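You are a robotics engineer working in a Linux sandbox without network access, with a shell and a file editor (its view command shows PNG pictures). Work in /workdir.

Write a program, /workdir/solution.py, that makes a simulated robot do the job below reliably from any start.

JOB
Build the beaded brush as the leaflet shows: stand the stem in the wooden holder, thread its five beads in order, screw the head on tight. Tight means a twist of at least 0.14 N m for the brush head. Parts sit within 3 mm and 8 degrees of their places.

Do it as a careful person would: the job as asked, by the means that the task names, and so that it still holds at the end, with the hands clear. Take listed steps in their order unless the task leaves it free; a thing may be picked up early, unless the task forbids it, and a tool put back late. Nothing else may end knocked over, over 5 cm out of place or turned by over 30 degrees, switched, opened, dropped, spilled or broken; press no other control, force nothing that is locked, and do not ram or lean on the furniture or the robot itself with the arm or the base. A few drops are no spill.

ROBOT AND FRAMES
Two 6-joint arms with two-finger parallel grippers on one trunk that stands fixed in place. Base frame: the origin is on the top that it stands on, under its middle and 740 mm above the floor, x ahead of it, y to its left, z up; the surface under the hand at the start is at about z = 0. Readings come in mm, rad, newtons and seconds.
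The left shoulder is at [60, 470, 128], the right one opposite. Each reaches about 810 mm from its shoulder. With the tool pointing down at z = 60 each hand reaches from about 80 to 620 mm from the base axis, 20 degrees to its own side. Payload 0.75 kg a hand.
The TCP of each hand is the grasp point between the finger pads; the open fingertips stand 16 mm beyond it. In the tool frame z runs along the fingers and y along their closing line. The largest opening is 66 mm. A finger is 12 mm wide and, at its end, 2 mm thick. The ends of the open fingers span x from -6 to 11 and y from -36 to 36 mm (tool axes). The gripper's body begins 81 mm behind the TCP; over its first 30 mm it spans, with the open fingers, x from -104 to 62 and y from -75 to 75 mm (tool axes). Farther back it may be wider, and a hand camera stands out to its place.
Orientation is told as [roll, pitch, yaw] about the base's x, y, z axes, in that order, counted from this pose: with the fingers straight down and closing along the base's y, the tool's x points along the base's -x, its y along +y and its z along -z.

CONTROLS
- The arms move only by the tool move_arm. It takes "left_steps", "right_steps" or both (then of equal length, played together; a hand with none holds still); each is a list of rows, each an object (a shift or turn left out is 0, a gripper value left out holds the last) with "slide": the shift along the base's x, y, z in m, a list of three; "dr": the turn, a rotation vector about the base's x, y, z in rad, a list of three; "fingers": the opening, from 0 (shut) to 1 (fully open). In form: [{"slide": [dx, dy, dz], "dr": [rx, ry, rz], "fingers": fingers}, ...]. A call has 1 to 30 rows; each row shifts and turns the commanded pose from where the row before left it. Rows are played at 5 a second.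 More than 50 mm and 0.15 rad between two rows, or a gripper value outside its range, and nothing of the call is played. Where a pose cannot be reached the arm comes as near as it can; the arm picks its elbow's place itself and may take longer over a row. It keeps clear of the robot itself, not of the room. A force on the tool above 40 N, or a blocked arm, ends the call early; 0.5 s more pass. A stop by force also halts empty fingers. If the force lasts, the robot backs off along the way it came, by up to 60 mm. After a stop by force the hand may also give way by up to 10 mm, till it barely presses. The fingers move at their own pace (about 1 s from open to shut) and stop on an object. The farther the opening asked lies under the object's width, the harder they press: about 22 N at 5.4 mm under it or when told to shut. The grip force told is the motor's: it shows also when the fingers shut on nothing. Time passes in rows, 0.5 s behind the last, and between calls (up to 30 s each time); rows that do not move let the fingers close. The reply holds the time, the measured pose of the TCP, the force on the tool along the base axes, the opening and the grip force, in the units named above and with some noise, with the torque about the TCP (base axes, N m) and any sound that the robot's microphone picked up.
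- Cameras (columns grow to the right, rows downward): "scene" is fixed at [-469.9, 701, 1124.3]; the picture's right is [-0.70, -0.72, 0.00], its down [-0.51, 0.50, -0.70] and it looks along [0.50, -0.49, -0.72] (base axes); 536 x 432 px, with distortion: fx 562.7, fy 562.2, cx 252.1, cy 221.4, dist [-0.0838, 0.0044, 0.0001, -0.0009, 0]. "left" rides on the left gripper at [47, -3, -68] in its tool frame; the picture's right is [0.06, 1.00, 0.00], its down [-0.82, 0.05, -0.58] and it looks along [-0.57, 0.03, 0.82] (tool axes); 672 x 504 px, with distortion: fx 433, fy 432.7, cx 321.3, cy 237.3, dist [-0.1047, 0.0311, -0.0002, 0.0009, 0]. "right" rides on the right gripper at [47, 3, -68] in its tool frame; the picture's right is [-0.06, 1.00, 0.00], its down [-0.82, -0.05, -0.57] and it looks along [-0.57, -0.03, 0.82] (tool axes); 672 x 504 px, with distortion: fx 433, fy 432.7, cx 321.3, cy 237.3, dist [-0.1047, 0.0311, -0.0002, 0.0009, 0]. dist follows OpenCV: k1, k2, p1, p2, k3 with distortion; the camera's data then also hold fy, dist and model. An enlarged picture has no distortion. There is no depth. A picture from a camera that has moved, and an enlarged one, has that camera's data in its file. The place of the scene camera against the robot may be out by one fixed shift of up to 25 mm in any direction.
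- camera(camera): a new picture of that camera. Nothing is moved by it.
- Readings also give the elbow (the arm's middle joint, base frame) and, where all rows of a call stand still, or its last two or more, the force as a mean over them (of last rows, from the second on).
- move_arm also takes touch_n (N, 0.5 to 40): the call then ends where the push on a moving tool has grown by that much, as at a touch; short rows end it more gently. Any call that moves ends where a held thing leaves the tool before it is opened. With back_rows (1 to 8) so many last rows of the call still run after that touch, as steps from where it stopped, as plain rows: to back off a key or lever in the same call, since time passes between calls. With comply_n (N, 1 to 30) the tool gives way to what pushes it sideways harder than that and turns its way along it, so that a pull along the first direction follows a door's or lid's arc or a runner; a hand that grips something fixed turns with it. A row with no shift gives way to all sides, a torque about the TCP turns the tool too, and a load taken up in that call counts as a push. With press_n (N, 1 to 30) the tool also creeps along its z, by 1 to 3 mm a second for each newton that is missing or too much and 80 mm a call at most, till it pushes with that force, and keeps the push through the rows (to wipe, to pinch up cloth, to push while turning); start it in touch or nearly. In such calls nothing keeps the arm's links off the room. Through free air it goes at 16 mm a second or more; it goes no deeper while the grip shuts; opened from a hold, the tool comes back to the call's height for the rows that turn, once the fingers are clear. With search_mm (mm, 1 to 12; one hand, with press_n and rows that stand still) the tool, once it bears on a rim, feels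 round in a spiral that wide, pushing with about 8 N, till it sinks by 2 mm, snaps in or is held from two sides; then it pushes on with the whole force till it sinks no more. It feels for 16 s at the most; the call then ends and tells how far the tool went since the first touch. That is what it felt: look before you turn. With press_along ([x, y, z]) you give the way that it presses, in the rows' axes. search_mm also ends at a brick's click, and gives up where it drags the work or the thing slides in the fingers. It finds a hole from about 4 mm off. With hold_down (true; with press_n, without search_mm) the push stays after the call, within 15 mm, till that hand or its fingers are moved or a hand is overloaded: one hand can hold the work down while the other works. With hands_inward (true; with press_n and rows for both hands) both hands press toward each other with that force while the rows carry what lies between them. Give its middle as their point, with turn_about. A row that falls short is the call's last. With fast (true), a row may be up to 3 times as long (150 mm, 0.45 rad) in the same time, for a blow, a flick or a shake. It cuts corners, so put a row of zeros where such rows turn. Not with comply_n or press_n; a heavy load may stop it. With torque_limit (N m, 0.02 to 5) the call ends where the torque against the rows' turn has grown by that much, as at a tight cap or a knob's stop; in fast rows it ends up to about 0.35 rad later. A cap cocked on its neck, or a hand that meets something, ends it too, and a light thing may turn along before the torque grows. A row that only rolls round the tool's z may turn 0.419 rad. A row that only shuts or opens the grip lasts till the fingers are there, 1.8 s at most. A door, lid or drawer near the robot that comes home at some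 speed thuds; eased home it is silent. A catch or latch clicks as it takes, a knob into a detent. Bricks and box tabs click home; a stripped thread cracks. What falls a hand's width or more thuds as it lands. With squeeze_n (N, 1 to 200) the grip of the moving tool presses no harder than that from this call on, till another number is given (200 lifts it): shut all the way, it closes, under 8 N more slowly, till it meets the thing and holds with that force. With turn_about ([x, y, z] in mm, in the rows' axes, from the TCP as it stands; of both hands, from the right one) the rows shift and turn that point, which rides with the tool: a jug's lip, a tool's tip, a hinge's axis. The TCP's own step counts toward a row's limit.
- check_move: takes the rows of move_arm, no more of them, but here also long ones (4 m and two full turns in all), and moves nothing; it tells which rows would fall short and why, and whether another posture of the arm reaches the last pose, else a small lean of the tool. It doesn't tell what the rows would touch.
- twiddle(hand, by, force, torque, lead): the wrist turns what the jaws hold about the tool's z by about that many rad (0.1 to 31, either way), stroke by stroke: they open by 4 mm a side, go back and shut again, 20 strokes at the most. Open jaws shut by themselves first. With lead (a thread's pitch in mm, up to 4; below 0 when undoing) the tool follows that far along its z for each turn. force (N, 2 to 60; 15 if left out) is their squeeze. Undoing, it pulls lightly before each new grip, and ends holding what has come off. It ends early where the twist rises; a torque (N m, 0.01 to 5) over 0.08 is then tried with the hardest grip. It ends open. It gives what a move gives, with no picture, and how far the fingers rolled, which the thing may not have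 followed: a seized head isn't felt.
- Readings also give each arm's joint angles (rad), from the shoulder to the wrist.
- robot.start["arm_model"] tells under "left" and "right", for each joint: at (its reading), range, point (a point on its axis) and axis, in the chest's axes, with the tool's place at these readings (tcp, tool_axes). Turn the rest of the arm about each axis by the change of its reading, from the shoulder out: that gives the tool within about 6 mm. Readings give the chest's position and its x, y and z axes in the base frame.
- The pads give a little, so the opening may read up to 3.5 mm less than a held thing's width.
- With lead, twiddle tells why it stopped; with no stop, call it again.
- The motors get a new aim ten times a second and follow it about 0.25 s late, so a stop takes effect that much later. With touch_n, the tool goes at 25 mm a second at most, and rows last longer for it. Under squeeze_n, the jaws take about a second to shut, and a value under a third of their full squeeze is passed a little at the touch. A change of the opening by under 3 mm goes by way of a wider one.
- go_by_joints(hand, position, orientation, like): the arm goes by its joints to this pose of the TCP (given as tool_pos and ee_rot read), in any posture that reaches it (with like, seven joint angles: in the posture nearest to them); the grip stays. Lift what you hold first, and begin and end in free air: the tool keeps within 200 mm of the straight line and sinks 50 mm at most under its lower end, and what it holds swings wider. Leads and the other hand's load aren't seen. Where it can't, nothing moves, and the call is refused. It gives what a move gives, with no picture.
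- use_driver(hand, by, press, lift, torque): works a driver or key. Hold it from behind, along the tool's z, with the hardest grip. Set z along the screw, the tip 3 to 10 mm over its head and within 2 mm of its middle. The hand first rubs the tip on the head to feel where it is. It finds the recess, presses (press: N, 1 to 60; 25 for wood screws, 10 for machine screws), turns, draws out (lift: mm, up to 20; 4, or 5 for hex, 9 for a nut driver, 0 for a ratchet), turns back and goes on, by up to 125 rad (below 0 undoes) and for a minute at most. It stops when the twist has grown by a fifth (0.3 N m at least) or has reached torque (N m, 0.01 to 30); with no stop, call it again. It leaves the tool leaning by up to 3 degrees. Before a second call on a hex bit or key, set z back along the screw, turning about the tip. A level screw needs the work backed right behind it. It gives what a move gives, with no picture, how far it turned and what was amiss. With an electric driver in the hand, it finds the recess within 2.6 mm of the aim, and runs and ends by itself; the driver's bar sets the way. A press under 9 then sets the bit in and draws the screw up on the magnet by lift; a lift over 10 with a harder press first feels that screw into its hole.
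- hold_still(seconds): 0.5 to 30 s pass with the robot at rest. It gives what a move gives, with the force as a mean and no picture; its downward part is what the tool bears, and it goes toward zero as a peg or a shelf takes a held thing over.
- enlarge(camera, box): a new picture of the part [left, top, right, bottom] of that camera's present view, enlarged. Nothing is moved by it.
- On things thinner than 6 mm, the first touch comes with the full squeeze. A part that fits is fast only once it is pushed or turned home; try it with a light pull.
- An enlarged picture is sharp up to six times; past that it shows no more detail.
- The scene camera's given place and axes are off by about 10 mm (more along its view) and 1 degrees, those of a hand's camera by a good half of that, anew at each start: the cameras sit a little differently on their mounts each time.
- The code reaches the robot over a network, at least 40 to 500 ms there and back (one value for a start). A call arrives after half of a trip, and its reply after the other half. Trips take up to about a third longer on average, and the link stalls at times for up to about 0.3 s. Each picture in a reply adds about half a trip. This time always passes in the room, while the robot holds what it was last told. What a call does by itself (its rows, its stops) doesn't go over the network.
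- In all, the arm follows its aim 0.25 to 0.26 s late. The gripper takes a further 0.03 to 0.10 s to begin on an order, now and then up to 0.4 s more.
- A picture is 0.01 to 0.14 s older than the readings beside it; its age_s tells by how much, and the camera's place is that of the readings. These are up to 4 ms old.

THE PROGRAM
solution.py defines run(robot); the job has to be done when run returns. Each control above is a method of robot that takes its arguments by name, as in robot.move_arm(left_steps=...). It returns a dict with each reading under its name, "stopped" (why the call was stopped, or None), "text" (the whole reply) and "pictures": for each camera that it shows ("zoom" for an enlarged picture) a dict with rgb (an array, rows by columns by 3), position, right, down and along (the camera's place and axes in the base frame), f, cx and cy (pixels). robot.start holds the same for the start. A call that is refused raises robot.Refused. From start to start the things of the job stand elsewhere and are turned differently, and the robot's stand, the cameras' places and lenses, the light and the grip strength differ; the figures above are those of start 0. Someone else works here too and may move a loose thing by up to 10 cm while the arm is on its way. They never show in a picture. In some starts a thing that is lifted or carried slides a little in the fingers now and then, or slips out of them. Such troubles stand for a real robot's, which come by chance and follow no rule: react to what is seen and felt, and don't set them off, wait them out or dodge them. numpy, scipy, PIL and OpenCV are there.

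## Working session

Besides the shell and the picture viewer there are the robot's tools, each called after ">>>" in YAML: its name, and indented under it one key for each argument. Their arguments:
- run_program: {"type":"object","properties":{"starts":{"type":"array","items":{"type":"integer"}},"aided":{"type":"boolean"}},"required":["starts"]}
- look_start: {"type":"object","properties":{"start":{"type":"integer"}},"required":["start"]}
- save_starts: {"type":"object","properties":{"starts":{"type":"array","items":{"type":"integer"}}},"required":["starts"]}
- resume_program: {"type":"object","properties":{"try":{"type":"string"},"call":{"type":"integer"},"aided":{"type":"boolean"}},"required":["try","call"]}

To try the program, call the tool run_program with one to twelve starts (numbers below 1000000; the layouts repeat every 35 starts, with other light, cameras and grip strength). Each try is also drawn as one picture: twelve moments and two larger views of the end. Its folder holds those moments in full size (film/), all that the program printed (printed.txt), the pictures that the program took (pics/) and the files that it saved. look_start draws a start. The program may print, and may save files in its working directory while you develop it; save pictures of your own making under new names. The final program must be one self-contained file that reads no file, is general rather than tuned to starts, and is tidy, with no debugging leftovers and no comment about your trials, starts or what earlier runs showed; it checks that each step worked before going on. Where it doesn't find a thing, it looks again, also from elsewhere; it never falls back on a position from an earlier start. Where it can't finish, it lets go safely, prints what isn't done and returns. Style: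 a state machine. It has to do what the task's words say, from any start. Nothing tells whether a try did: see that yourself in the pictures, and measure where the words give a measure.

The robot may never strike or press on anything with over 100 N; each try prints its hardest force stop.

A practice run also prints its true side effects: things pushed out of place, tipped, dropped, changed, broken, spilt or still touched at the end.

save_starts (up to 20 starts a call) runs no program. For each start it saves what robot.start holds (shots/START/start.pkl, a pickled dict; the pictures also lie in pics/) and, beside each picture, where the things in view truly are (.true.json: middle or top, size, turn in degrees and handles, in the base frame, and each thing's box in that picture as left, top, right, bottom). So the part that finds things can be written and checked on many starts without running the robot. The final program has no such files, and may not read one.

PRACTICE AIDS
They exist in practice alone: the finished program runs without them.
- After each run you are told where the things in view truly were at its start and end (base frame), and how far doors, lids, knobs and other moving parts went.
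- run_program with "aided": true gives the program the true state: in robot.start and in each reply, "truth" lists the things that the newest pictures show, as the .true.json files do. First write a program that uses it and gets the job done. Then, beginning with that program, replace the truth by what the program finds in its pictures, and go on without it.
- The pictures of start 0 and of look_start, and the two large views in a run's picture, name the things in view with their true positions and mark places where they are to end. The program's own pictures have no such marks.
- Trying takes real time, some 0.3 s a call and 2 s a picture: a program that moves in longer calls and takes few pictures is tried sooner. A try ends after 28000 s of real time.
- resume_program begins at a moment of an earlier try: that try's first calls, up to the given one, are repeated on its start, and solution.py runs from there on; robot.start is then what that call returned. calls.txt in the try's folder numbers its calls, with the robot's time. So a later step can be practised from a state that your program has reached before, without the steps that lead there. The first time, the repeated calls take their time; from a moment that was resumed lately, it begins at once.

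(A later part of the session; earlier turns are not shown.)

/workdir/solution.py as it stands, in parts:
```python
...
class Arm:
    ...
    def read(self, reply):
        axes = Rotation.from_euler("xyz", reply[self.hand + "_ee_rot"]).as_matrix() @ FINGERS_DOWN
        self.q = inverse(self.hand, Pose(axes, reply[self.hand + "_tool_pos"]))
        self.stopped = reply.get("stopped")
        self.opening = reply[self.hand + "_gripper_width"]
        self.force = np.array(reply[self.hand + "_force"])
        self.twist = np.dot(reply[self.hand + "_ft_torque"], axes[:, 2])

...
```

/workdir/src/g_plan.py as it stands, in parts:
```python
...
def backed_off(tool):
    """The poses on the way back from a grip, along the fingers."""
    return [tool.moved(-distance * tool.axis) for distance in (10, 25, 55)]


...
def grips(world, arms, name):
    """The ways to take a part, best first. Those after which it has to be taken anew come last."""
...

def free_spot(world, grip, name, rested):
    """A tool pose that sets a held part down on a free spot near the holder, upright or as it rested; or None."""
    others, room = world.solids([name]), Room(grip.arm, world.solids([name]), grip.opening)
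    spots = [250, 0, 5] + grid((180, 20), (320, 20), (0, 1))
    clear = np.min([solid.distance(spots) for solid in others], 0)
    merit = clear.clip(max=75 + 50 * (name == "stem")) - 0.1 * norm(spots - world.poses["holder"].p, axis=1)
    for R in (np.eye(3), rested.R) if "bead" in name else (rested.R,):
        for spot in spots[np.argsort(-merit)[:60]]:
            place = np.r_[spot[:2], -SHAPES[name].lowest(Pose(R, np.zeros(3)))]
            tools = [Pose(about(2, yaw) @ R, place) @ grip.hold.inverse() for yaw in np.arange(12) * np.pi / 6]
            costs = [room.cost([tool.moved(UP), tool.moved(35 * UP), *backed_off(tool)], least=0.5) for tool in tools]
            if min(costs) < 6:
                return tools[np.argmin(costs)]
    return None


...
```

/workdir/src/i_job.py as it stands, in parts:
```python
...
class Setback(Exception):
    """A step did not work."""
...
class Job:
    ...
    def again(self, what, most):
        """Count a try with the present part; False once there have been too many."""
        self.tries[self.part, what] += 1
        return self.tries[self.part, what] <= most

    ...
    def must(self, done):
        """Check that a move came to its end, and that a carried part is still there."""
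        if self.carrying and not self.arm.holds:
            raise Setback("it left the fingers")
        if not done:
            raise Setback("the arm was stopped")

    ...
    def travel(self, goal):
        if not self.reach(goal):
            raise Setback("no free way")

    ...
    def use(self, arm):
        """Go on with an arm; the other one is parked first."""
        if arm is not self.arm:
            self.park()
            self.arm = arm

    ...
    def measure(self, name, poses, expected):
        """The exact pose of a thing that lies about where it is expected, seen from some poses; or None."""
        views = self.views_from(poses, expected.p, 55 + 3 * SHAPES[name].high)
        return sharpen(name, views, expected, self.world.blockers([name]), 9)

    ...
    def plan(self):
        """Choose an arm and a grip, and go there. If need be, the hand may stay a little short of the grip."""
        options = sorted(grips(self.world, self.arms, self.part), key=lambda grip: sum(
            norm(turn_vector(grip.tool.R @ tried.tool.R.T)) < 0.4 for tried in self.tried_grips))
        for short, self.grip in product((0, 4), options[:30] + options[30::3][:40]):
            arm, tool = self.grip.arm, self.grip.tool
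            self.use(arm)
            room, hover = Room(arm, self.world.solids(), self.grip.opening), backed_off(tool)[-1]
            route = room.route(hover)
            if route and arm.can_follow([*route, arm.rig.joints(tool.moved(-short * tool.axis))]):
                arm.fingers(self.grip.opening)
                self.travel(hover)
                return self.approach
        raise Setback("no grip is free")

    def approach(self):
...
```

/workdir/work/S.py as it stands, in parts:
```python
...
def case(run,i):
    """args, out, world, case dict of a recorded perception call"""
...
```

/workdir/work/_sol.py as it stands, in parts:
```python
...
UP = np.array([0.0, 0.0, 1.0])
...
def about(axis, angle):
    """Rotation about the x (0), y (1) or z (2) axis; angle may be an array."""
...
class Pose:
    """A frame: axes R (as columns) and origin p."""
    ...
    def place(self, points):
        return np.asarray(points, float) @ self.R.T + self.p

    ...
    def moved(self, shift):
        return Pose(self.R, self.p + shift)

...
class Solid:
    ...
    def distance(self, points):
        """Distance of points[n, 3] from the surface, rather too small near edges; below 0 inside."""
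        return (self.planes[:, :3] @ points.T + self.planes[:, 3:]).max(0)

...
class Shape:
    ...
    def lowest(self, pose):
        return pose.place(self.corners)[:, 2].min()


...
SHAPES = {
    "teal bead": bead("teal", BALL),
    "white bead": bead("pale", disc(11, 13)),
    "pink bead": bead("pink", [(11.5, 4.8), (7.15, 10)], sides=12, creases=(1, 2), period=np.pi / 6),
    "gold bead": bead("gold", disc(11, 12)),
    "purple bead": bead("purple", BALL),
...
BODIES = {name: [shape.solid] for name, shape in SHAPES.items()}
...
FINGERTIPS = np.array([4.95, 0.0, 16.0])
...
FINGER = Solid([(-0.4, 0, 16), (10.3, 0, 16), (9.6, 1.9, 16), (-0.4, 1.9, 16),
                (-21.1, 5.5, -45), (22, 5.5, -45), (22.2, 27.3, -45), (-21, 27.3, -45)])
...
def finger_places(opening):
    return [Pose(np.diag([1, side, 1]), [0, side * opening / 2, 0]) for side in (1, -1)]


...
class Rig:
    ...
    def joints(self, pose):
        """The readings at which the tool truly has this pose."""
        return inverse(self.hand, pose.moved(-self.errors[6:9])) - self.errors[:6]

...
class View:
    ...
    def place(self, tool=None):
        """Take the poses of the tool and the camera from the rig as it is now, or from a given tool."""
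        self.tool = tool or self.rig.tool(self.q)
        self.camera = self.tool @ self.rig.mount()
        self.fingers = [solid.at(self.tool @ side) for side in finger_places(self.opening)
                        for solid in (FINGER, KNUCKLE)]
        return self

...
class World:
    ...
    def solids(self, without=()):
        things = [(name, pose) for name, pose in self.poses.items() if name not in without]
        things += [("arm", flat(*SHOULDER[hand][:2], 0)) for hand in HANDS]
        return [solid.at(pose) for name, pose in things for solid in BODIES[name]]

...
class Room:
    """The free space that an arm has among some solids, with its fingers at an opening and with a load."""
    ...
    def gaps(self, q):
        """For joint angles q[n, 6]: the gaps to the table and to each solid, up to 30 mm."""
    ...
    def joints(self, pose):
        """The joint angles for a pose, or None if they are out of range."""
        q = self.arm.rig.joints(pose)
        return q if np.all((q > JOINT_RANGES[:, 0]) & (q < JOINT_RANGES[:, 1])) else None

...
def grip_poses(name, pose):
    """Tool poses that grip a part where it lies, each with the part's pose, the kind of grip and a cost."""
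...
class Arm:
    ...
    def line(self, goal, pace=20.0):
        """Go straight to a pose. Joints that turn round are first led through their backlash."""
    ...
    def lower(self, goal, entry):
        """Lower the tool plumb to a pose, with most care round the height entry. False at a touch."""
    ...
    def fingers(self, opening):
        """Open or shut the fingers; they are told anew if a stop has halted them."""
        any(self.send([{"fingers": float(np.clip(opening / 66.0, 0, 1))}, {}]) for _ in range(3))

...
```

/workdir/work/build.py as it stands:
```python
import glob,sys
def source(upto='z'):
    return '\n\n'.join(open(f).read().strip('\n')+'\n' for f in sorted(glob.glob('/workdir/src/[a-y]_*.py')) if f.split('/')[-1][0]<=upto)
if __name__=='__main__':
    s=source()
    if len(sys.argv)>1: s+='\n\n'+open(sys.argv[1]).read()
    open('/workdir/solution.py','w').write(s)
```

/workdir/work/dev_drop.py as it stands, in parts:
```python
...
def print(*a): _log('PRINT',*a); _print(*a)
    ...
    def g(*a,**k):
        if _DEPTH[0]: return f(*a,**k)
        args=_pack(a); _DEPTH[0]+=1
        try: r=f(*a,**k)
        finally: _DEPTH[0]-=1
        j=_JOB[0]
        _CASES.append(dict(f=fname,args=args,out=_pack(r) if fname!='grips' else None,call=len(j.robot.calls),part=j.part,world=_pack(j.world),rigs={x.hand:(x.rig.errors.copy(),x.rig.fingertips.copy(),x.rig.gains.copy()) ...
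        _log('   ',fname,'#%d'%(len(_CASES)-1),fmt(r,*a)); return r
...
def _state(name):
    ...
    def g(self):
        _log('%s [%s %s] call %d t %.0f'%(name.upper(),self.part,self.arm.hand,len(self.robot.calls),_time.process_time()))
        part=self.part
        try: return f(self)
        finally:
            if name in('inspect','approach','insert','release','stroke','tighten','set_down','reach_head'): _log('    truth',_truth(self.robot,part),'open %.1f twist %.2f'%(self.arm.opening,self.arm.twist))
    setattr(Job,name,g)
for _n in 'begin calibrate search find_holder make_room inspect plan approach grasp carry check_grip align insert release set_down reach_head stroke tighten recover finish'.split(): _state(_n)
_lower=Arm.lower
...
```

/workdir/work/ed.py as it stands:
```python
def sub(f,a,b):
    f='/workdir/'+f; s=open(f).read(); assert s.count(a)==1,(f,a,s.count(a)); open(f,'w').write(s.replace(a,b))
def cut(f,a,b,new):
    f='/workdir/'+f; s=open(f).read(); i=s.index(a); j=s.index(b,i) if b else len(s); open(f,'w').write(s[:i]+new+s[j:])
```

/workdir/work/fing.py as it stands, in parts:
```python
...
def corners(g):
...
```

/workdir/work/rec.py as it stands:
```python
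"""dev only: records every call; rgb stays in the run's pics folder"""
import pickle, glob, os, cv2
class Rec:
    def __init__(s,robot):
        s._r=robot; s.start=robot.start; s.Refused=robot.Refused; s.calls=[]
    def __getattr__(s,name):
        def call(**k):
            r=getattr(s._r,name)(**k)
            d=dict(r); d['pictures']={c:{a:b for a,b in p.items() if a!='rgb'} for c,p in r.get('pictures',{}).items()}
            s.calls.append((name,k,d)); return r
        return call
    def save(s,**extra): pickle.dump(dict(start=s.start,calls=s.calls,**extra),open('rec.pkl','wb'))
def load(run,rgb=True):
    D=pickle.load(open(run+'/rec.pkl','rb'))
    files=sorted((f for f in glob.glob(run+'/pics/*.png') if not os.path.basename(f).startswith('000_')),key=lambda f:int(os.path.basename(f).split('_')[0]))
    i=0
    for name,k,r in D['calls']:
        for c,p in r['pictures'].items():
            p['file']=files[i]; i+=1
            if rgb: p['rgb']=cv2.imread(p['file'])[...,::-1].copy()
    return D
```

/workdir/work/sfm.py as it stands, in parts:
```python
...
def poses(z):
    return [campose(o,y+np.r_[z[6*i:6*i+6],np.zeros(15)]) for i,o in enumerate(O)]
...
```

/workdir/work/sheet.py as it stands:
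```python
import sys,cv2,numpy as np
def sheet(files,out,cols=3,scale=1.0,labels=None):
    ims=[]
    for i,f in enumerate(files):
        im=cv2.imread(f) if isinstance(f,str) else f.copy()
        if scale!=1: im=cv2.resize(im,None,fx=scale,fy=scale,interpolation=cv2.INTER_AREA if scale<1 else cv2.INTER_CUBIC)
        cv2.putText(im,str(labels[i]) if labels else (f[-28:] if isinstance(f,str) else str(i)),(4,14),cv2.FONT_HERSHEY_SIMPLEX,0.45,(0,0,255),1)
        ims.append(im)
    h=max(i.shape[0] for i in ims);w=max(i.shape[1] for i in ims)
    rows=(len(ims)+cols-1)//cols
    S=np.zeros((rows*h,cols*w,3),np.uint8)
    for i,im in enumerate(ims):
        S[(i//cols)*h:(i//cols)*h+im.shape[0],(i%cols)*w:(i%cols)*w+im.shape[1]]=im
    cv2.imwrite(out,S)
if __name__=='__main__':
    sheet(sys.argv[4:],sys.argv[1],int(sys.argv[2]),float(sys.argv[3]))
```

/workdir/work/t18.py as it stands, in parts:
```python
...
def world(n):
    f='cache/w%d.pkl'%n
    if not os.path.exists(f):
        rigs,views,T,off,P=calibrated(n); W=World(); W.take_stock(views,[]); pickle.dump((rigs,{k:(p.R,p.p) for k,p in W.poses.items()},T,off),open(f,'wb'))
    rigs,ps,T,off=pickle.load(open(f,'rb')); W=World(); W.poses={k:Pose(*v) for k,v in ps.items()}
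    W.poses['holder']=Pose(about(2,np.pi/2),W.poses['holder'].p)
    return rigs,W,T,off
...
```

```bash
cd /workdir/work && export OMP_NUM_THREADS=1 OPENBLAS_NUM_THREADS=1 && sed -n 70,100p S.py && cat > t75.py <<'E'
from S import *
a,o,W,c=case(sys.argv[1],int(sys.argv[2])); world,arms,name=a
pose,shape=world.poses[name],SHAPES[name]
for k,p in world.poses.items(): print(k,p.p)
names=['table']+[n for n,p in world.poses.items() if n!=name for s in BODIES[n]]+['arm']*4
others=world.solids([name])
for arm in arms:
    for tool,part,kind,cost in grip_poses(name,pose):
        for opening in (2*shape.radius+18,2*shape.radius+8):
            room=Room(arm,others,opening)
            tips = np.vstack([(tool @ side).place(FINGER.corners[:4]) for side in finger_places(opening)])
            rise = max(shape.lowest(pose) + 1.3 - tips[:, 2].min(), 0); t=tool.moved(rise*UP)
            q=arm.rig.joints(t); g=room.gaps([q])[0]
            print(arm.hand,kind,'%.0f rise %.1f'%(opening,rise),'y%.2f'%tool.R[2,1],q,room.joints(t) is not None,names[g.argmin()],'%.1f'%g.min())
print(shape.lowest(pose))
E
python3 t75.py 036_start148 9 | head -80
```

```text
        if isinstance(x,tuple) and x and isinstance(x[0],str) and x[0][0]=='#':
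            if x[0]=='#pose': return Pose(x[1],x[2])
            if x[0]=='#solid': return Solid(x[1])
            if x[0]=='#shape': return SHAPES[x[1]]
            if x[0]=='#world':
                w=World(); w.poses={k:un(v) for k,v in x[1].items()}; return w
            if x[0]=='#arm':
                a=Arm.__new__(Arm); a.hand=x[1]; a.rig=rigs[x[1]]; a.q=x[2]; return a
            if x[0]=='#view':
                r=D['calls'][x[2]][2]; p=dict(next(iter(r['pictures'].values()))); p['rgb']=cv2.imread(p['file'])[...,::-1].copy()
                v=View(rigs[x[1]],p,x[3]); v.truth=truth(r) if 'truth' in r else {}; v.place(un(x[4])); v.fingers+=[Solid(s) for s in (x[5] if len(x)>5 else [])]; return v
        return x
    return un(c['args']),un(c['out']),un(c['world']),c
def cases(run,f):
    run=R_(run)
    if run not in _D: _D.clear(); _D[run]=load(run,False)
    return [i for i,c in enumerate(_D[run]['cases']) if c['f']==f]
def arms_at(run,i,call=None):
    """world and arms at a recorded case"""
    a,o,w,c=case(run,i); D=_D[R_(run)]; arms=[]
    r=[r for n,k,r in D['calls'][:call or c['call']] if n=='move_arm'][-1]
    for h in HANDS:
        arm=Arm.__new__(Arm); arm.hand=h; arm.rig=Rig(h,D['start']); arm.rig.errors,arm.rig.fingertips,arm.rig.gains=c['rigs'][h]; arm.read(r); arms.append(arm)
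    return w,arms
trunk [ 2.16 -2.59 20.  ]
leaflet [472. -68.   0.]
holder [ 183.31 -100.68   12.14]
flat board [173. 108.   0.]
stem board [ 201. -326.    0.]
head [ 162.26 -177.55   34.5 ]
stem [249.33 -56.6   10.22]
pink bead [186.15 277.78  10.  ]
teal bead [ 119.52 -124.64    9.  ]
purple bead [306.13  17.17   9.  ]
orange bead [196.63 159.33  19.  ]
gold bead [250.66 -31.73   6.  ]
white bead [ 260.87 -198.23    6.5 ]
black bead [145.78 133.26  16.5 ]
right (9.0, 0.7) 39 rise 0.0 y0.01 [0.9  1.16 0.61 0.61 2.18 0.74] False leaflet -39.1
right (9.0, 0.7) 29 rise 0.0 y0.01 [0.9  1.16 0.61 0.61 2.18 0.74] False leaflet -39.1
right (9.0, 0.9) 39 rise 0.0 y0.01 [0.92 0.98 0.87 0.47 1.94 0.66] True leaflet -41.8
right (9.0, 0.9) 29 rise 0.0 y0.01 [0.92 0.98 0.87 0.47 1.94 0.66] True leaflet -41.8
right (9.0, 1.1) 39 rise 0.0 y0.01 [0.96 0.83 1.08 0.36 1.72 0.65] True leaflet -18.5
right (9.0, 1.1) 29 rise 0.0 y0.01 [0.96 0.83 1.08 0.36 1.72 0.65] True leaflet -18.5
right (9.0, 1.3) 39 rise 0.0 y0.01 [1.   0.69 1.26 0.26 1.5  0.67] True gold bead -6.1
right (9.0, 1.3) 29 rise 0.0 y0.01 [1.   0.69 1.26 0.26 1.5  0.67] True gold bead -4.4
right (9.0, 1.55) 39 rise 0.0 y0.01 [1.07 0.55 1.47 0.11 1.23 0.77] True gold bead -5.2
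right (9.0, 1.55) 29 rise 0.0 y0.01 [1.07 0.55 1.47 0.11 1.23 0.77] True gold bead -4.6
right (9.0, 1.8) 39 rise 0.0 y0.01 [ 1.16  0.45  1.65 -0.11  0.98  0.96] True gold bead -5.3
right (9.0, 1.8) 29 rise 0.0 y0.01 [ 1.16  0.45  1.65 -0.11  0.98  0.96] True gold bead -4.7
right (9.0, 2.1) 39 rise 0.1 y0.01 [ 1.27  0.38  1.84 -0.53  0.77  1.39] True gold bead -5.5
right (9.0, 2.1) 29 rise 0.1 y0.01 [ 1.27  0.38  1.84 -0.53  0.77  1.39] True gold bead -4.5
right (-4.0, 0.7) 39 rise 0.0 y0.01 [0.91 1.09 0.76 0.59 2.11 0.71] True leaflet -30.4
right (-4.0, 0.7) 29 rise 0.0 y0.01 [0.91 1.09 0.76 0.59 2.11 0.71] True leaflet -30.4
right (-4.0, 0.9) 39 rise 0.0 y0.01 [0.94 0.93 0.97 0.47 1.9  0.66] True leaflet -30.9
right (-4.0, 0.9) 29 rise 0.0 y0.01 [0.94 0.93 0.97 0.47 1.9  0.66] True leaflet -30.9
right (-4.0, 1.1) 39 rise 0.0 y0.01 [0.97 0.79 1.15 0.37 1.68 0.65] True leaflet -7.6
right (-4.0, 1.1) 29 rise 0.0 y0.01 [0.97 0.79 1.15 0.37 1.68 0.65] True leaflet -7.6
right (-4.0, 1.3) 39 rise 0.0 y0.01 [1.02 0.66 1.32 0.26 1.47 0.68] True gold bead -3.2
right (-4.0, 1.3) 29 rise 0.0 y0.01 [1.02 0.66 1.32 0.26 1.47 0.68] True gold bead -1.7
right (-4.0, 1.55) 39 rise 0.0 y0.01 [1.09 0.52 1.52 0.11 1.21 0.79] True gold bead -4.0
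right (-4.0, 1.55) 29 rise 0.0 y0.01 [1.09 0.52 1.52 0.11 1.21 0.79] True gold bead -2.2
right (-4.0, 1.8) 39 rise 0.0 y0.01 [ 1.18  0.42  1.69 -0.11  0.97  0.99] True gold bead -3.1
right (-4.0, 1.8) 29 rise 0.0 y0.01 [ 1.18  0.42  1.69 -0.11  0.97  0.99] True gold bead -2.5
right (-4.0, 2.1) 39 rise 0.0 y0.01 [ 1.3   0.36  1.87 -0.54  0.78  1.42] True gold bead -4.4
right (-4.0, 2.1) 29 rise 0.0 y0.01 [ 1.3   0.36  1.87 -0.54  0.78  1.42] True gold bead -1.6
left (9.0, 0.7) 39 rise 0.0 y0.01 [0.94 1.19 0.56 0.84 1.74 1.23] False leaflet -39.1
left (9.0, 0.7) 29 rise 0.0 y0.01 [0.94 1.19 0.56 0.84 1.74 1.23] False leaflet -39.1
left (9.0, 0.9) 39 rise 0.0 y0.01 [0.98 1.08 0.68 0.66 1.64 1.24] True leaflet -41.8
left (9.0, 0.9) 29 rise 0.0 y0.01 [0.98 1.08 0.68 0.66 1.64 1.24] True leaflet -41.8
left (9.0, 1.1) 39 rise 0.0 y0.01 [1.04 0.99 0.76 0.49 1.54 1.28] True leaflet -18.5
left (9.0, 1.1) 29 rise 0.0 y0.01 [1.04 0.99 0.76 0.49 1.54 1.28] True leaflet -18.5
left (9.0, 1.3) 39 rise 0.0 y0.01 [1.1  0.93 0.83 0.3  1.46 1.35] True gold bead -6.1
left (9.0, 1.3) 29 rise 0.0 y0.01 [1.1  0.93 0.83 0.3  1.46 1.35] True gold bead -4.4
left (9.0, 1.55) 39 rise 0.0 y0.01 [1.19 0.88 0.88 0.06 1.4  1.47] True gold bead -5.2
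left (9.0, 1.55) 29 rise 0.0 y0.01 [1.19 0.88 0.88 0.06 1.4  1.47] True gold bead -4.6
left (9.0, 1.8) 39 rise 0.0 y0.01 [ 1.28  0.86  0.9  -0.2   1.38  1.62] True gold bead -5.3
left (9.0, 1.8) 29 rise 0.0 y0.01 [ 1.28  0.86  0.9  -0.2   1.38  1.62] True gold bead -4.7
left (9.0, 2.1) 39 rise 0.1 y0.01 [ 1.39  0.9   0.9  -0.5   1.41  1.78] True gold bead -5.5
left (9.0, 2.1) 29 rise 0.1 y0.01 [ 1.39  0.9   0.9  -0.5   1.41  1.78] True gold bead -4.5
left (-4.0, 0.7) 39 rise 0.0 y0.01 [0.96 1.16 0.63 0.84 1.7  1.22] False leaflet -30.4
left (-4.0, 0.7) 29 rise 0.0 y0.01 [0.96 1.16 0.63 0.84 1.7  1.22] False leaflet -30.4
left (-4.0, 0.9) 39 rise 0.0 y0.01 [1.   1.05 0.73 0.67 1.61 1.24] True leaflet -30.9
left (-4.0, 0.9) 29 rise 0.0 y0.01 [1.   1.05 0.73 0.67 1.61 1.24] True leaflet -30.9
left (-4.0, 1.1) 39 rise 0.0 y0.01 [1.06 0.97 0.8  0.49 1.52 1.29] True leaflet -7.6
left (-4.0, 1.1) 29 rise 0.0 y0.01 [1.06 0.97 0.8  0.49 1.52 1.29] True leaflet -7.6
left (-4.0, 1.3) 39 rise 0.0 y0.01 [1.12 0.91 0.85 0.3  1.45 1.37] True gold bead -3.2
left (-4.0, 1.3) 29 rise 0.0 y0.01 [1.12 0.91 0.85 0.3  1.45 1.37] True gold bead -1.7
left (-4.0, 1.55) 39 rise 0.0 y0.01 [1.21 0.87 0.89 0.06 1.39 1.5 ] True gold bead -4.0
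left (-4.0, 1.55) 29 rise 0.0 y0.01 [1.21 0.87 0.89 0.06 1.39 1.5 ] True gold bead -2.2
left (-4.0, 1.8) 39 rise 0.0 y0.01 [ 1.31  0.86  0.9  -0.2   1.38  1.64] True gold bead -3.1
left (-4.0, 1.8) 29 rise 0.0 y0.01 [ 1.31  0.86  0.9  -0.2   1.38  1.64] True gold bead -2.5
left (-4.0, 2.1) 39 rise 0.0 y0.01 [ 1.41  0.9   0.88 -0.49  1.43  1.8 ] True gold bead -4.4
left (-4.0, 2.1) 29 rise 0.0 y0.01 [ 1.41  0.9   0.88 -0.49  1.43  1.8 ] True gold bead -1.6
0.0
```

```bash
cd /workdir/work && export OMP_NUM_THREADS=1 OPENBLAS_NUM_THREADS=1 && python3 t75.py 036_start152 9 | head -80
```

```text
trunk [-1.7  -1.86 20.  ]
leaflet [370. -70.   0.]
holder [ 179.31 -104.93   12.26]
flat board [170. 107.   0.]
stem board [  90. -294.    0.]
head [214.73 -40.52  34.5 ]
stem [ 266.95 -141.8    10.53]
pink bead [314.33 173.44  10.  ]
teal bead [  95.47 -133.81    9.  ]
purple bead [ 71.53 -67.27   9.  ]
orange bead [193.77 158.18  19.  ]
gold bead [ 85.3  257.92   6.  ]
white bead [ 225.92 -234.19    6.5 ]
black bead [142.17 133.26  16.5 ]
right (9.0, 0.7) 39 rise 0.0 y-0.01 [0.64 0.26 2.5  2.02 0.78 0.36] True leaflet -35.6
right (9.0, 0.7) 29 rise 0.0 y-0.01 [0.64 0.26 2.5  2.02 0.78 0.36] True leaflet -35.6
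right (9.0, 0.9) 39 rise 0.0 y-0.01 [0.71 0.17 2.42 1.7  0.54 0.77] True leaflet -29.3
right (9.0, 0.9) 29 rise 0.0 y-0.01 [0.71 0.17 2.42 1.7  0.54 0.77] True leaflet -29.3
right (9.0, 1.1) 39 rise 0.0 y-0.01 [0.79 0.13 2.32 1.07 0.44 1.46] True leaflet -24.3
right (9.0, 1.1) 29 rise 0.0 y-0.01 [0.79 0.13 2.32 1.07 0.44 1.46] True leaflet -24.3
right (9.0, 1.3) 39 rise 0.0 y-0.01 [0.87 0.15 2.2  0.48 0.54 2.08] True leaflet -20.6
right (9.0, 1.3) 29 rise 0.0 y-0.01 [0.87 0.15 2.2  0.48 0.54 2.08] True leaflet -20.6
right (9.0, 1.55) 39 rise 0.0 y-0.01 [0.95 0.23 2.02 0.12 0.8  2.46] True leaflet -19.0
right (9.0, 1.55) 29 rise 0.0 y-0.01 [0.95 0.23 2.02 0.12 0.8  2.46] True leaflet -19.0
right (9.0, 1.8) 39 rise 0.0 y-0.01 [ 1.02  0.35  1.83 -0.03  1.09  2.63] True leaflet -21.8
right (9.0, 1.8) 29 rise 0.0 y-0.01 [ 1.02  0.35  1.83 -0.03  1.09  2.63] True leaflet -21.8
right (9.0, 2.1) 39 rise 0.0 y-0.01 [ 1.08  0.52  1.58 -0.14  1.44  2.72] True leaflet -28.2
right (9.0, 2.1) 29 rise 0.0 y-0.01 [ 1.08  0.52  1.58 -0.14  1.44  2.72] True leaflet -28.2
right (-4.0, 0.7) 39 rise 0.0 y-0.01 [0.67 0.27 2.46 2.05 0.76 0.39] True leaflet -36.1
right (-4.0, 0.7) 29 rise 0.0 y-0.01 [0.67 0.27 2.46 2.05 0.76 0.39] True leaflet -36.1
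right (-4.0, 0.9) 39 rise 0.0 y-0.01 [0.75 0.18 2.39 1.7  0.52 0.81] True leaflet -29.8
right (-4.0, 0.9) 29 rise 0.0 y-0.01 [0.75 0.18 2.39 1.7  0.52 0.81] True leaflet -29.8
right (-4.0, 1.1) 39 rise 0.0 y-0.01 [0.82 0.15 2.28 1.04 0.43 1.52] True leaflet -24.7
right (-4.0, 1.1) 29 rise 0.0 y-0.01 [0.82 0.15 2.28 1.04 0.43 1.52] True leaflet -24.7
right (-4.0, 1.3) 39 rise 0.0 y-0.01 [0.89 0.17 2.15 0.46 0.55 2.13] True leaflet -21.1
right (-4.0, 1.3) 29 rise 0.0 y-0.01 [0.89 0.17 2.15 0.46 0.55 2.13] True leaflet -21.1
right (-4.0, 1.55) 39 rise 0.0 y-0.01 [0.97 0.25 1.97 0.12 0.82 2.49] True leaflet -19.4
right (-4.0, 1.55) 29 rise 0.0 y-0.01 [0.97 0.25 1.97 0.12 0.82 2.49] True leaflet -19.4
right (-4.0, 1.8) 39 rise 0.0 y-0.01 [ 1.03  0.37  1.77 -0.03  1.11  2.64] True leaflet -22.2
right (-4.0, 1.8) 29 rise 0.0 y-0.01 [ 1.03  0.37  1.77 -0.03  1.11  2.64] True leaflet -22.2
right (-4.0, 2.1) 39 rise 0.0 y-0.01 [ 1.09  0.56  1.52 -0.13  1.47  2.72] True leaflet -28.7
right (-4.0, 2.1) 29 rise 0.0 y-0.01 [ 1.09  0.56  1.52 -0.13  1.47  2.72] True leaflet -28.7
left (9.0, 0.7) 39 rise 0.0 y-0.01 [ 1.35  1.38  0.19 -0.47  2.47 -0.46] False holder -27.3
left (9.0, 0.7) 29 rise 0.0 y-0.01 [ 1.35  1.38  0.19 -0.47  2.47 -0.46] False holder -27.3
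left (9.0, 0.9) 39 rise 0.0 y-0.01 [ 1.34  1.34  0.19 -0.36  2.33 -0.4 ] False holder -22.8
left (9.0, 0.9) 29 rise 0.0 y-0.01 [ 1.34  1.34  0.19 -0.36  2.33 -0.4 ] False holder -22.8
left (9.0, 1.1) 39 rise 0.0 y-0.01 [ 1.33  1.31  0.19 -0.27  2.18 -0.36] False table -9.1
left (9.0, 1.1) 29 rise 0.0 y-0.01 [ 1.33  1.31  0.19 -0.27  2.18 -0.36] False table -9.1
left (9.0, 1.3) 39 rise 0.0 y-0.01 [ 1.31  1.28  0.19 -0.19  2.02 -0.34] False table -10.4
left (9.0, 1.3) 29 rise 0.0 y-0.01 [ 1.31  1.28  0.19 -0.19  2.02 -0.34] False head -13.3
left (9.0, 1.55) 39 rise 0.0 y-0.01 [ 1.28  1.25  0.19 -0.1   1.82 -0.33] False table -7.4
left (9.0, 1.55) 29 rise 0.0 y-0.01 [ 1.28  1.25  0.19 -0.1   1.82 -0.33] False table -7.4
left (9.0, 1.8) 39 rise 0.0 y-0.01 [ 1.25  1.24  0.19  0.    1.6  -0.35] False leaflet -14.0
left (9.0, 1.8) 29 rise 0.0 y-0.01 [ 1.25  1.24  0.19  0.    1.6  -0.35] False leaflet -14.0
left (9.0, 2.1) 39 rise 0.0 y-0.01 [ 1.21  0.98  0.73  0.16  1.04 -0.47] True leaflet -28.2
left (9.0, 2.1) 29 rise 0.0 y-0.01 [ 1.21  0.98  0.73  0.16  1.04 -0.47] True leaflet -28.2
left (-4.0, 0.7) 39 rise 0.0 y-0.01 [ 1.35  1.38  0.19 -0.47  2.47 -0.47] False holder -28.2
left (-4.0, 0.7) 29 rise 0.0 y-0.01 [ 1.35  1.38  0.19 -0.47  2.47 -0.47] False holder -28.2
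left (-4.0, 0.9) 39 rise 0.0 y-0.01 [ 1.33  1.34  0.19 -0.36  2.33 -0.41] False holder -21.4
left (-4.0, 0.9) 29 rise 0.0 y-0.01 [ 1.33  1.34  0.19 -0.36  2.33 -0.41] False holder -21.4
left (-4.0, 1.1) 39 rise 0.0 y-0.01 [ 1.32  1.3   0.19 -0.27  2.18 -0.37] False table -7.4
left (-4.0, 1.1) 29 rise 0.0 y-0.01 [ 1.32  1.3   0.19 -0.27  2.18 -0.37] False table -7.3
left (-4.0, 1.3) 39 rise 0.0 y-0.01 [ 1.3   1.27  0.19 -0.19  2.03 -0.35] False head -12.2
left (-4.0, 1.3) 29 rise 0.0 y-0.01 [ 1.3   1.27  0.19 -0.19  2.03 -0.35] False head -14.5
left (-4.0, 1.55) 39 rise 0.0 y-0.01 [ 1.28  1.24  0.19 -0.1   1.82 -0.34] False table -4.9
left (-4.0, 1.55) 29 rise 0.0 y-0.01 [ 1.28  1.24  0.19 -0.1   1.82 -0.34] False table -4.9
left (-4.0, 1.8) 39 rise 0.0 y-0.01 [ 1.24  1.23  0.19  0.    1.6  -0.36] False leaflet -17.0
left (-4.0, 1.8) 29 rise 0.0 y-0.01 [ 1.24  1.23  0.19  0.    1.6  -0.36] False leaflet -17.0
left (-4.0, 2.1) 39 rise 0.0 y-0.01 [ 1.2   0.92  0.86  0.17  0.99 -0.5 ] True leaflet -28.7
left (-4.0, 2.1) 29 rise 0.0 y-0.01 [ 1.2   0.92  0.86  0.17  0.99 -0.5 ] True leaflet -28.7
0.0
```

```bash
cd /workdir/work && export OMP_NUM_THREADS=1 OPENBLAS_NUM_THREADS=1 && python3 - <<'E'
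from ed import *
sub('src/g_plan.py','''def free_spot(world''','''def drag_way(world, arms, name):
    """An arm, a tool pose with the fingertips on top of a part, and a shift that draws it into the open; or None."""
    pose, others = world.poses[name], world.solids([name])
    top = np.r_[pose.p[:2], pose.place(SHAPES[name].corners)[:, 2].max()]
    tools = [Pose(R, top - R @ FINGERTIPS) for yaw in np.arange(12) * np.pi / 6
             for R in (hand_axes(yaw, pitch) for pitch in (0.15, 0.45, -0.2))]
    rooms = [Room(arm, others, 40) for arm in arms]

    def openness(shift):
        way = top + np.linspace(0.2, 1, 5)[:, None] * shift - 5 * UP
        return -np.mean(1 / np.min([solid.distance(way) for solid in others], 0).clip(1))

    for shift in sorted(45 * about(2, np.arange(16) * np.pi / 8)[:, :, 0], key=openness, reverse=True)[:6]:
        costs = {(room.arm, tool): room.cost([*backed_off(tool), tool.moved(5 * UP), tool.moved(shift + 5 * UP)])
                 for room in rooms for tool in tools}
        if min(costs.values()) < np.inf:
            return *min(costs, key=costs.get), shift
    return None


def free_spot(world''')
sub('src/i_job.py','''        raise Setback("no grip is free")
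''','''        return self.drag

    def drag(self):
        """No grip is free: put the fingertips on top of the part and draw it into the open."""
        way, expected = drag_way(self.world, self.arms, self.part), self.world.poses[self.part]
        if not (way and self.again("drag", 4)):
            raise Setback("no grip is free")
        arm, tool, shift = way
        self.use(arm)
        arm.fingers(40)
        self.travel(backed_off(tool)[-1])
        pose = self.measure(self.part, backed_off(tool)[:0:-1], expected)
        if pose:
            tool = tool.moved(pose.p - expected.p)
            arm.fingers(5)
            self.must(arm.line(tool.moved(12 * UP), pace=10))
            arm.lower(tool.moved(-6 * UP), tool.p[2])
            self.must(arm.line(arm.tool.moved(shift), pace=5))
            self.must(arm.line(arm.tool.moved(30 * UP), pace=10))
            self.world.poses[self.part] = pose.moved(shift)
        return self.inspect
''')
for p in ('work/dev.py','work/dev_drop.py'):
    sub(p,"inspect plan approach","inspect plan drag approach"); sub(p,"if name in('inspect',","if name in('inspect','drag',")
E
cat > t76.py <<'E'
from S import *
a,o,W,c=case(sys.argv[1],int(sys.argv[2])); world,arms,name=a
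for k in range(3):
    t=time.time(); w=drag_way(world,arms,name)
    print(w and (w[0].hand,w[1].p,w[1].axis,w[2]),time.time()-t)
    world.poses[name]=world.poses[name].moved(w[2]); g=grips(world,arms,name); print(len(g))
    if g: break
E
python3 t76.py 036_start148 9; python3 t76.py 036_start152 9
```

```text
('right', array([249.33, -48.57,  35.38]), array([-0.  , -0.2 , -0.98]), array([ 17.22, -41.57,   0.  ])) 0.16943883895874023
6
('right', array([ 258.92, -141.8 ,   36.06]), array([ 0.2 , -0.  , -0.98]), array([-41.57, -17.22,   0.  ])) 0.12283110618591309
14
```

```bash
cd /workdir && python3 work/build.py work/dev_drop.py && python3 -c "import ast;ast.parse(open('solution.py').read())"
```

```text
(no output)
```

>>> run_program:
  starts: [148,152]
  aided: true

```text
start 148: the program ran to its end; ended at 554 s after 393 calls; force stops 0; side effects: none; picture: runs/037_start148/film.png
truly, at the start (base frame, mm): brush stem middle [197.0, -296.0, 68.0], turned -93.0 degrees; teal bead middle [116.0, -122.0, 9.0], turned 148.0 degrees; white bead middle [257.0, -197.0, 7.0], turned -75.0 degrees; pink bead middle [186.0, 279.0, 10.0], turned -29.0 degrees; gold bead middle [248.0, -33.0, 6.0], turned 140.0 degrees; purple bead middle [304.0, 17.0, 9.0], turned -126.0 degrees; brush head middle [159.0, -176.0, 35.0], turned 59.0 degrees; parts board middle [196.0, -326.0, 12.0], turned -93.0 degrees; orange bead middle [195.0, 160.0, 19.0], turned -90.0 degrees; leaflet middle [469.0, -69.0, 133.0], turned -99.0 degrees
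truly, at the end (base frame, mm): brush stem middle [45.0, -198.0, 7.0], turned 26.0 degrees; teal bead middle [116.0, -122.0, 9.0], turned 148.0 degrees; white bead middle [257.0, -197.0, 7.0], turned -75.0 degrees; pink bead middle [186.0, 279.0, 10.0], turned -29.0 degrees; gold bead middle [248.0, -33.0, 6.0], turned 140.0 degrees; purple bead middle [304.0, 17.0, 9.0], turned -126.0 degrees; brush head middle [159.0, -176.0, 35.0], turned 59.0 degrees; parts board middle [195.0, -326.0, 12.0], turned -92.0 degrees; orange bead middle [195.0, 160.0, 19.0], turned -90.0 degrees; black bead middle [145.0, 135.0, 17.0], turned -90.0 degrees
stem: it left the fingers
stem: looking again
Not done: the stem is not fitted, the teal bead is not fitted, the white bead is not fitted, the pink bead is not fitted, the gold bead is not fitted, the purple bead is not fitted, the head is not fitted, the head is not tight.

start 152: the program ran to its end; ended at 1617 s after 1061 calls; force stops 0; side effects: none; picture: runs/037_start152/film.png
truly, at the start (base frame, mm): brush stem middle [106.0, -268.0, 68.0], turned -125.0 degrees; teal bead middle [98.0, -130.0, 9.0], turned 75.0 degrees; white bead middle [227.0, -231.0, 7.0], turned 22.0 degrees; pink bead middle [316.0, 175.0, 10.0], turned -176.0 degrees; gold bead middle [85.0, 260.0, 6.0], turned 127.0 degrees; purple bead middle [74.0, -65.0, 9.0], turned 127.0 degrees; brush head middle [216.0, -38.0, 35.0], turned -75.0 degrees; parts board middle [89.0, -292.0, 12.0], turned -125.0 degrees; leaflet middle [372.0, -68.0, 133.0], turned -89.0 degrees; orange bead middle [195.0, 160.0, 19.0], turned -90.0 degrees
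truly, at the end (base frame, mm): brush stem middle [180.0, -100.0, 72.0], turned 86.0 degrees; teal bead middle [180.0, -100.0, 55.0], turned 61.0 degrees; white bead middle [180.0, -101.0, 70.0], turned 85.0 degrees; pink bead middle [180.0, -100.0, 87.0], turned 145.0 degrees; gold bead middle [180.0, -100.0, 103.0], turned -168.0 degrees; purple bead middle [180.0, -100.0, 118.0], turned 37.0 degrees; brush head middle [180.0, -100.0, 161.0], turned -93.0 degrees; parts board middle [89.0, -293.0, 12.0], turned -125.0 degrees; orange bead middle [195.0, 160.0, 19.0], turned -90.0 degrees; black bead middle [145.0, 135.0, 17.0], turned -90.0 degrees
stem: it left the fingers
stem: looking again
white bead: it left the fingers
pink bead: it left the fingers
head: it left the fingers
head: looking again
The brush is built.
```

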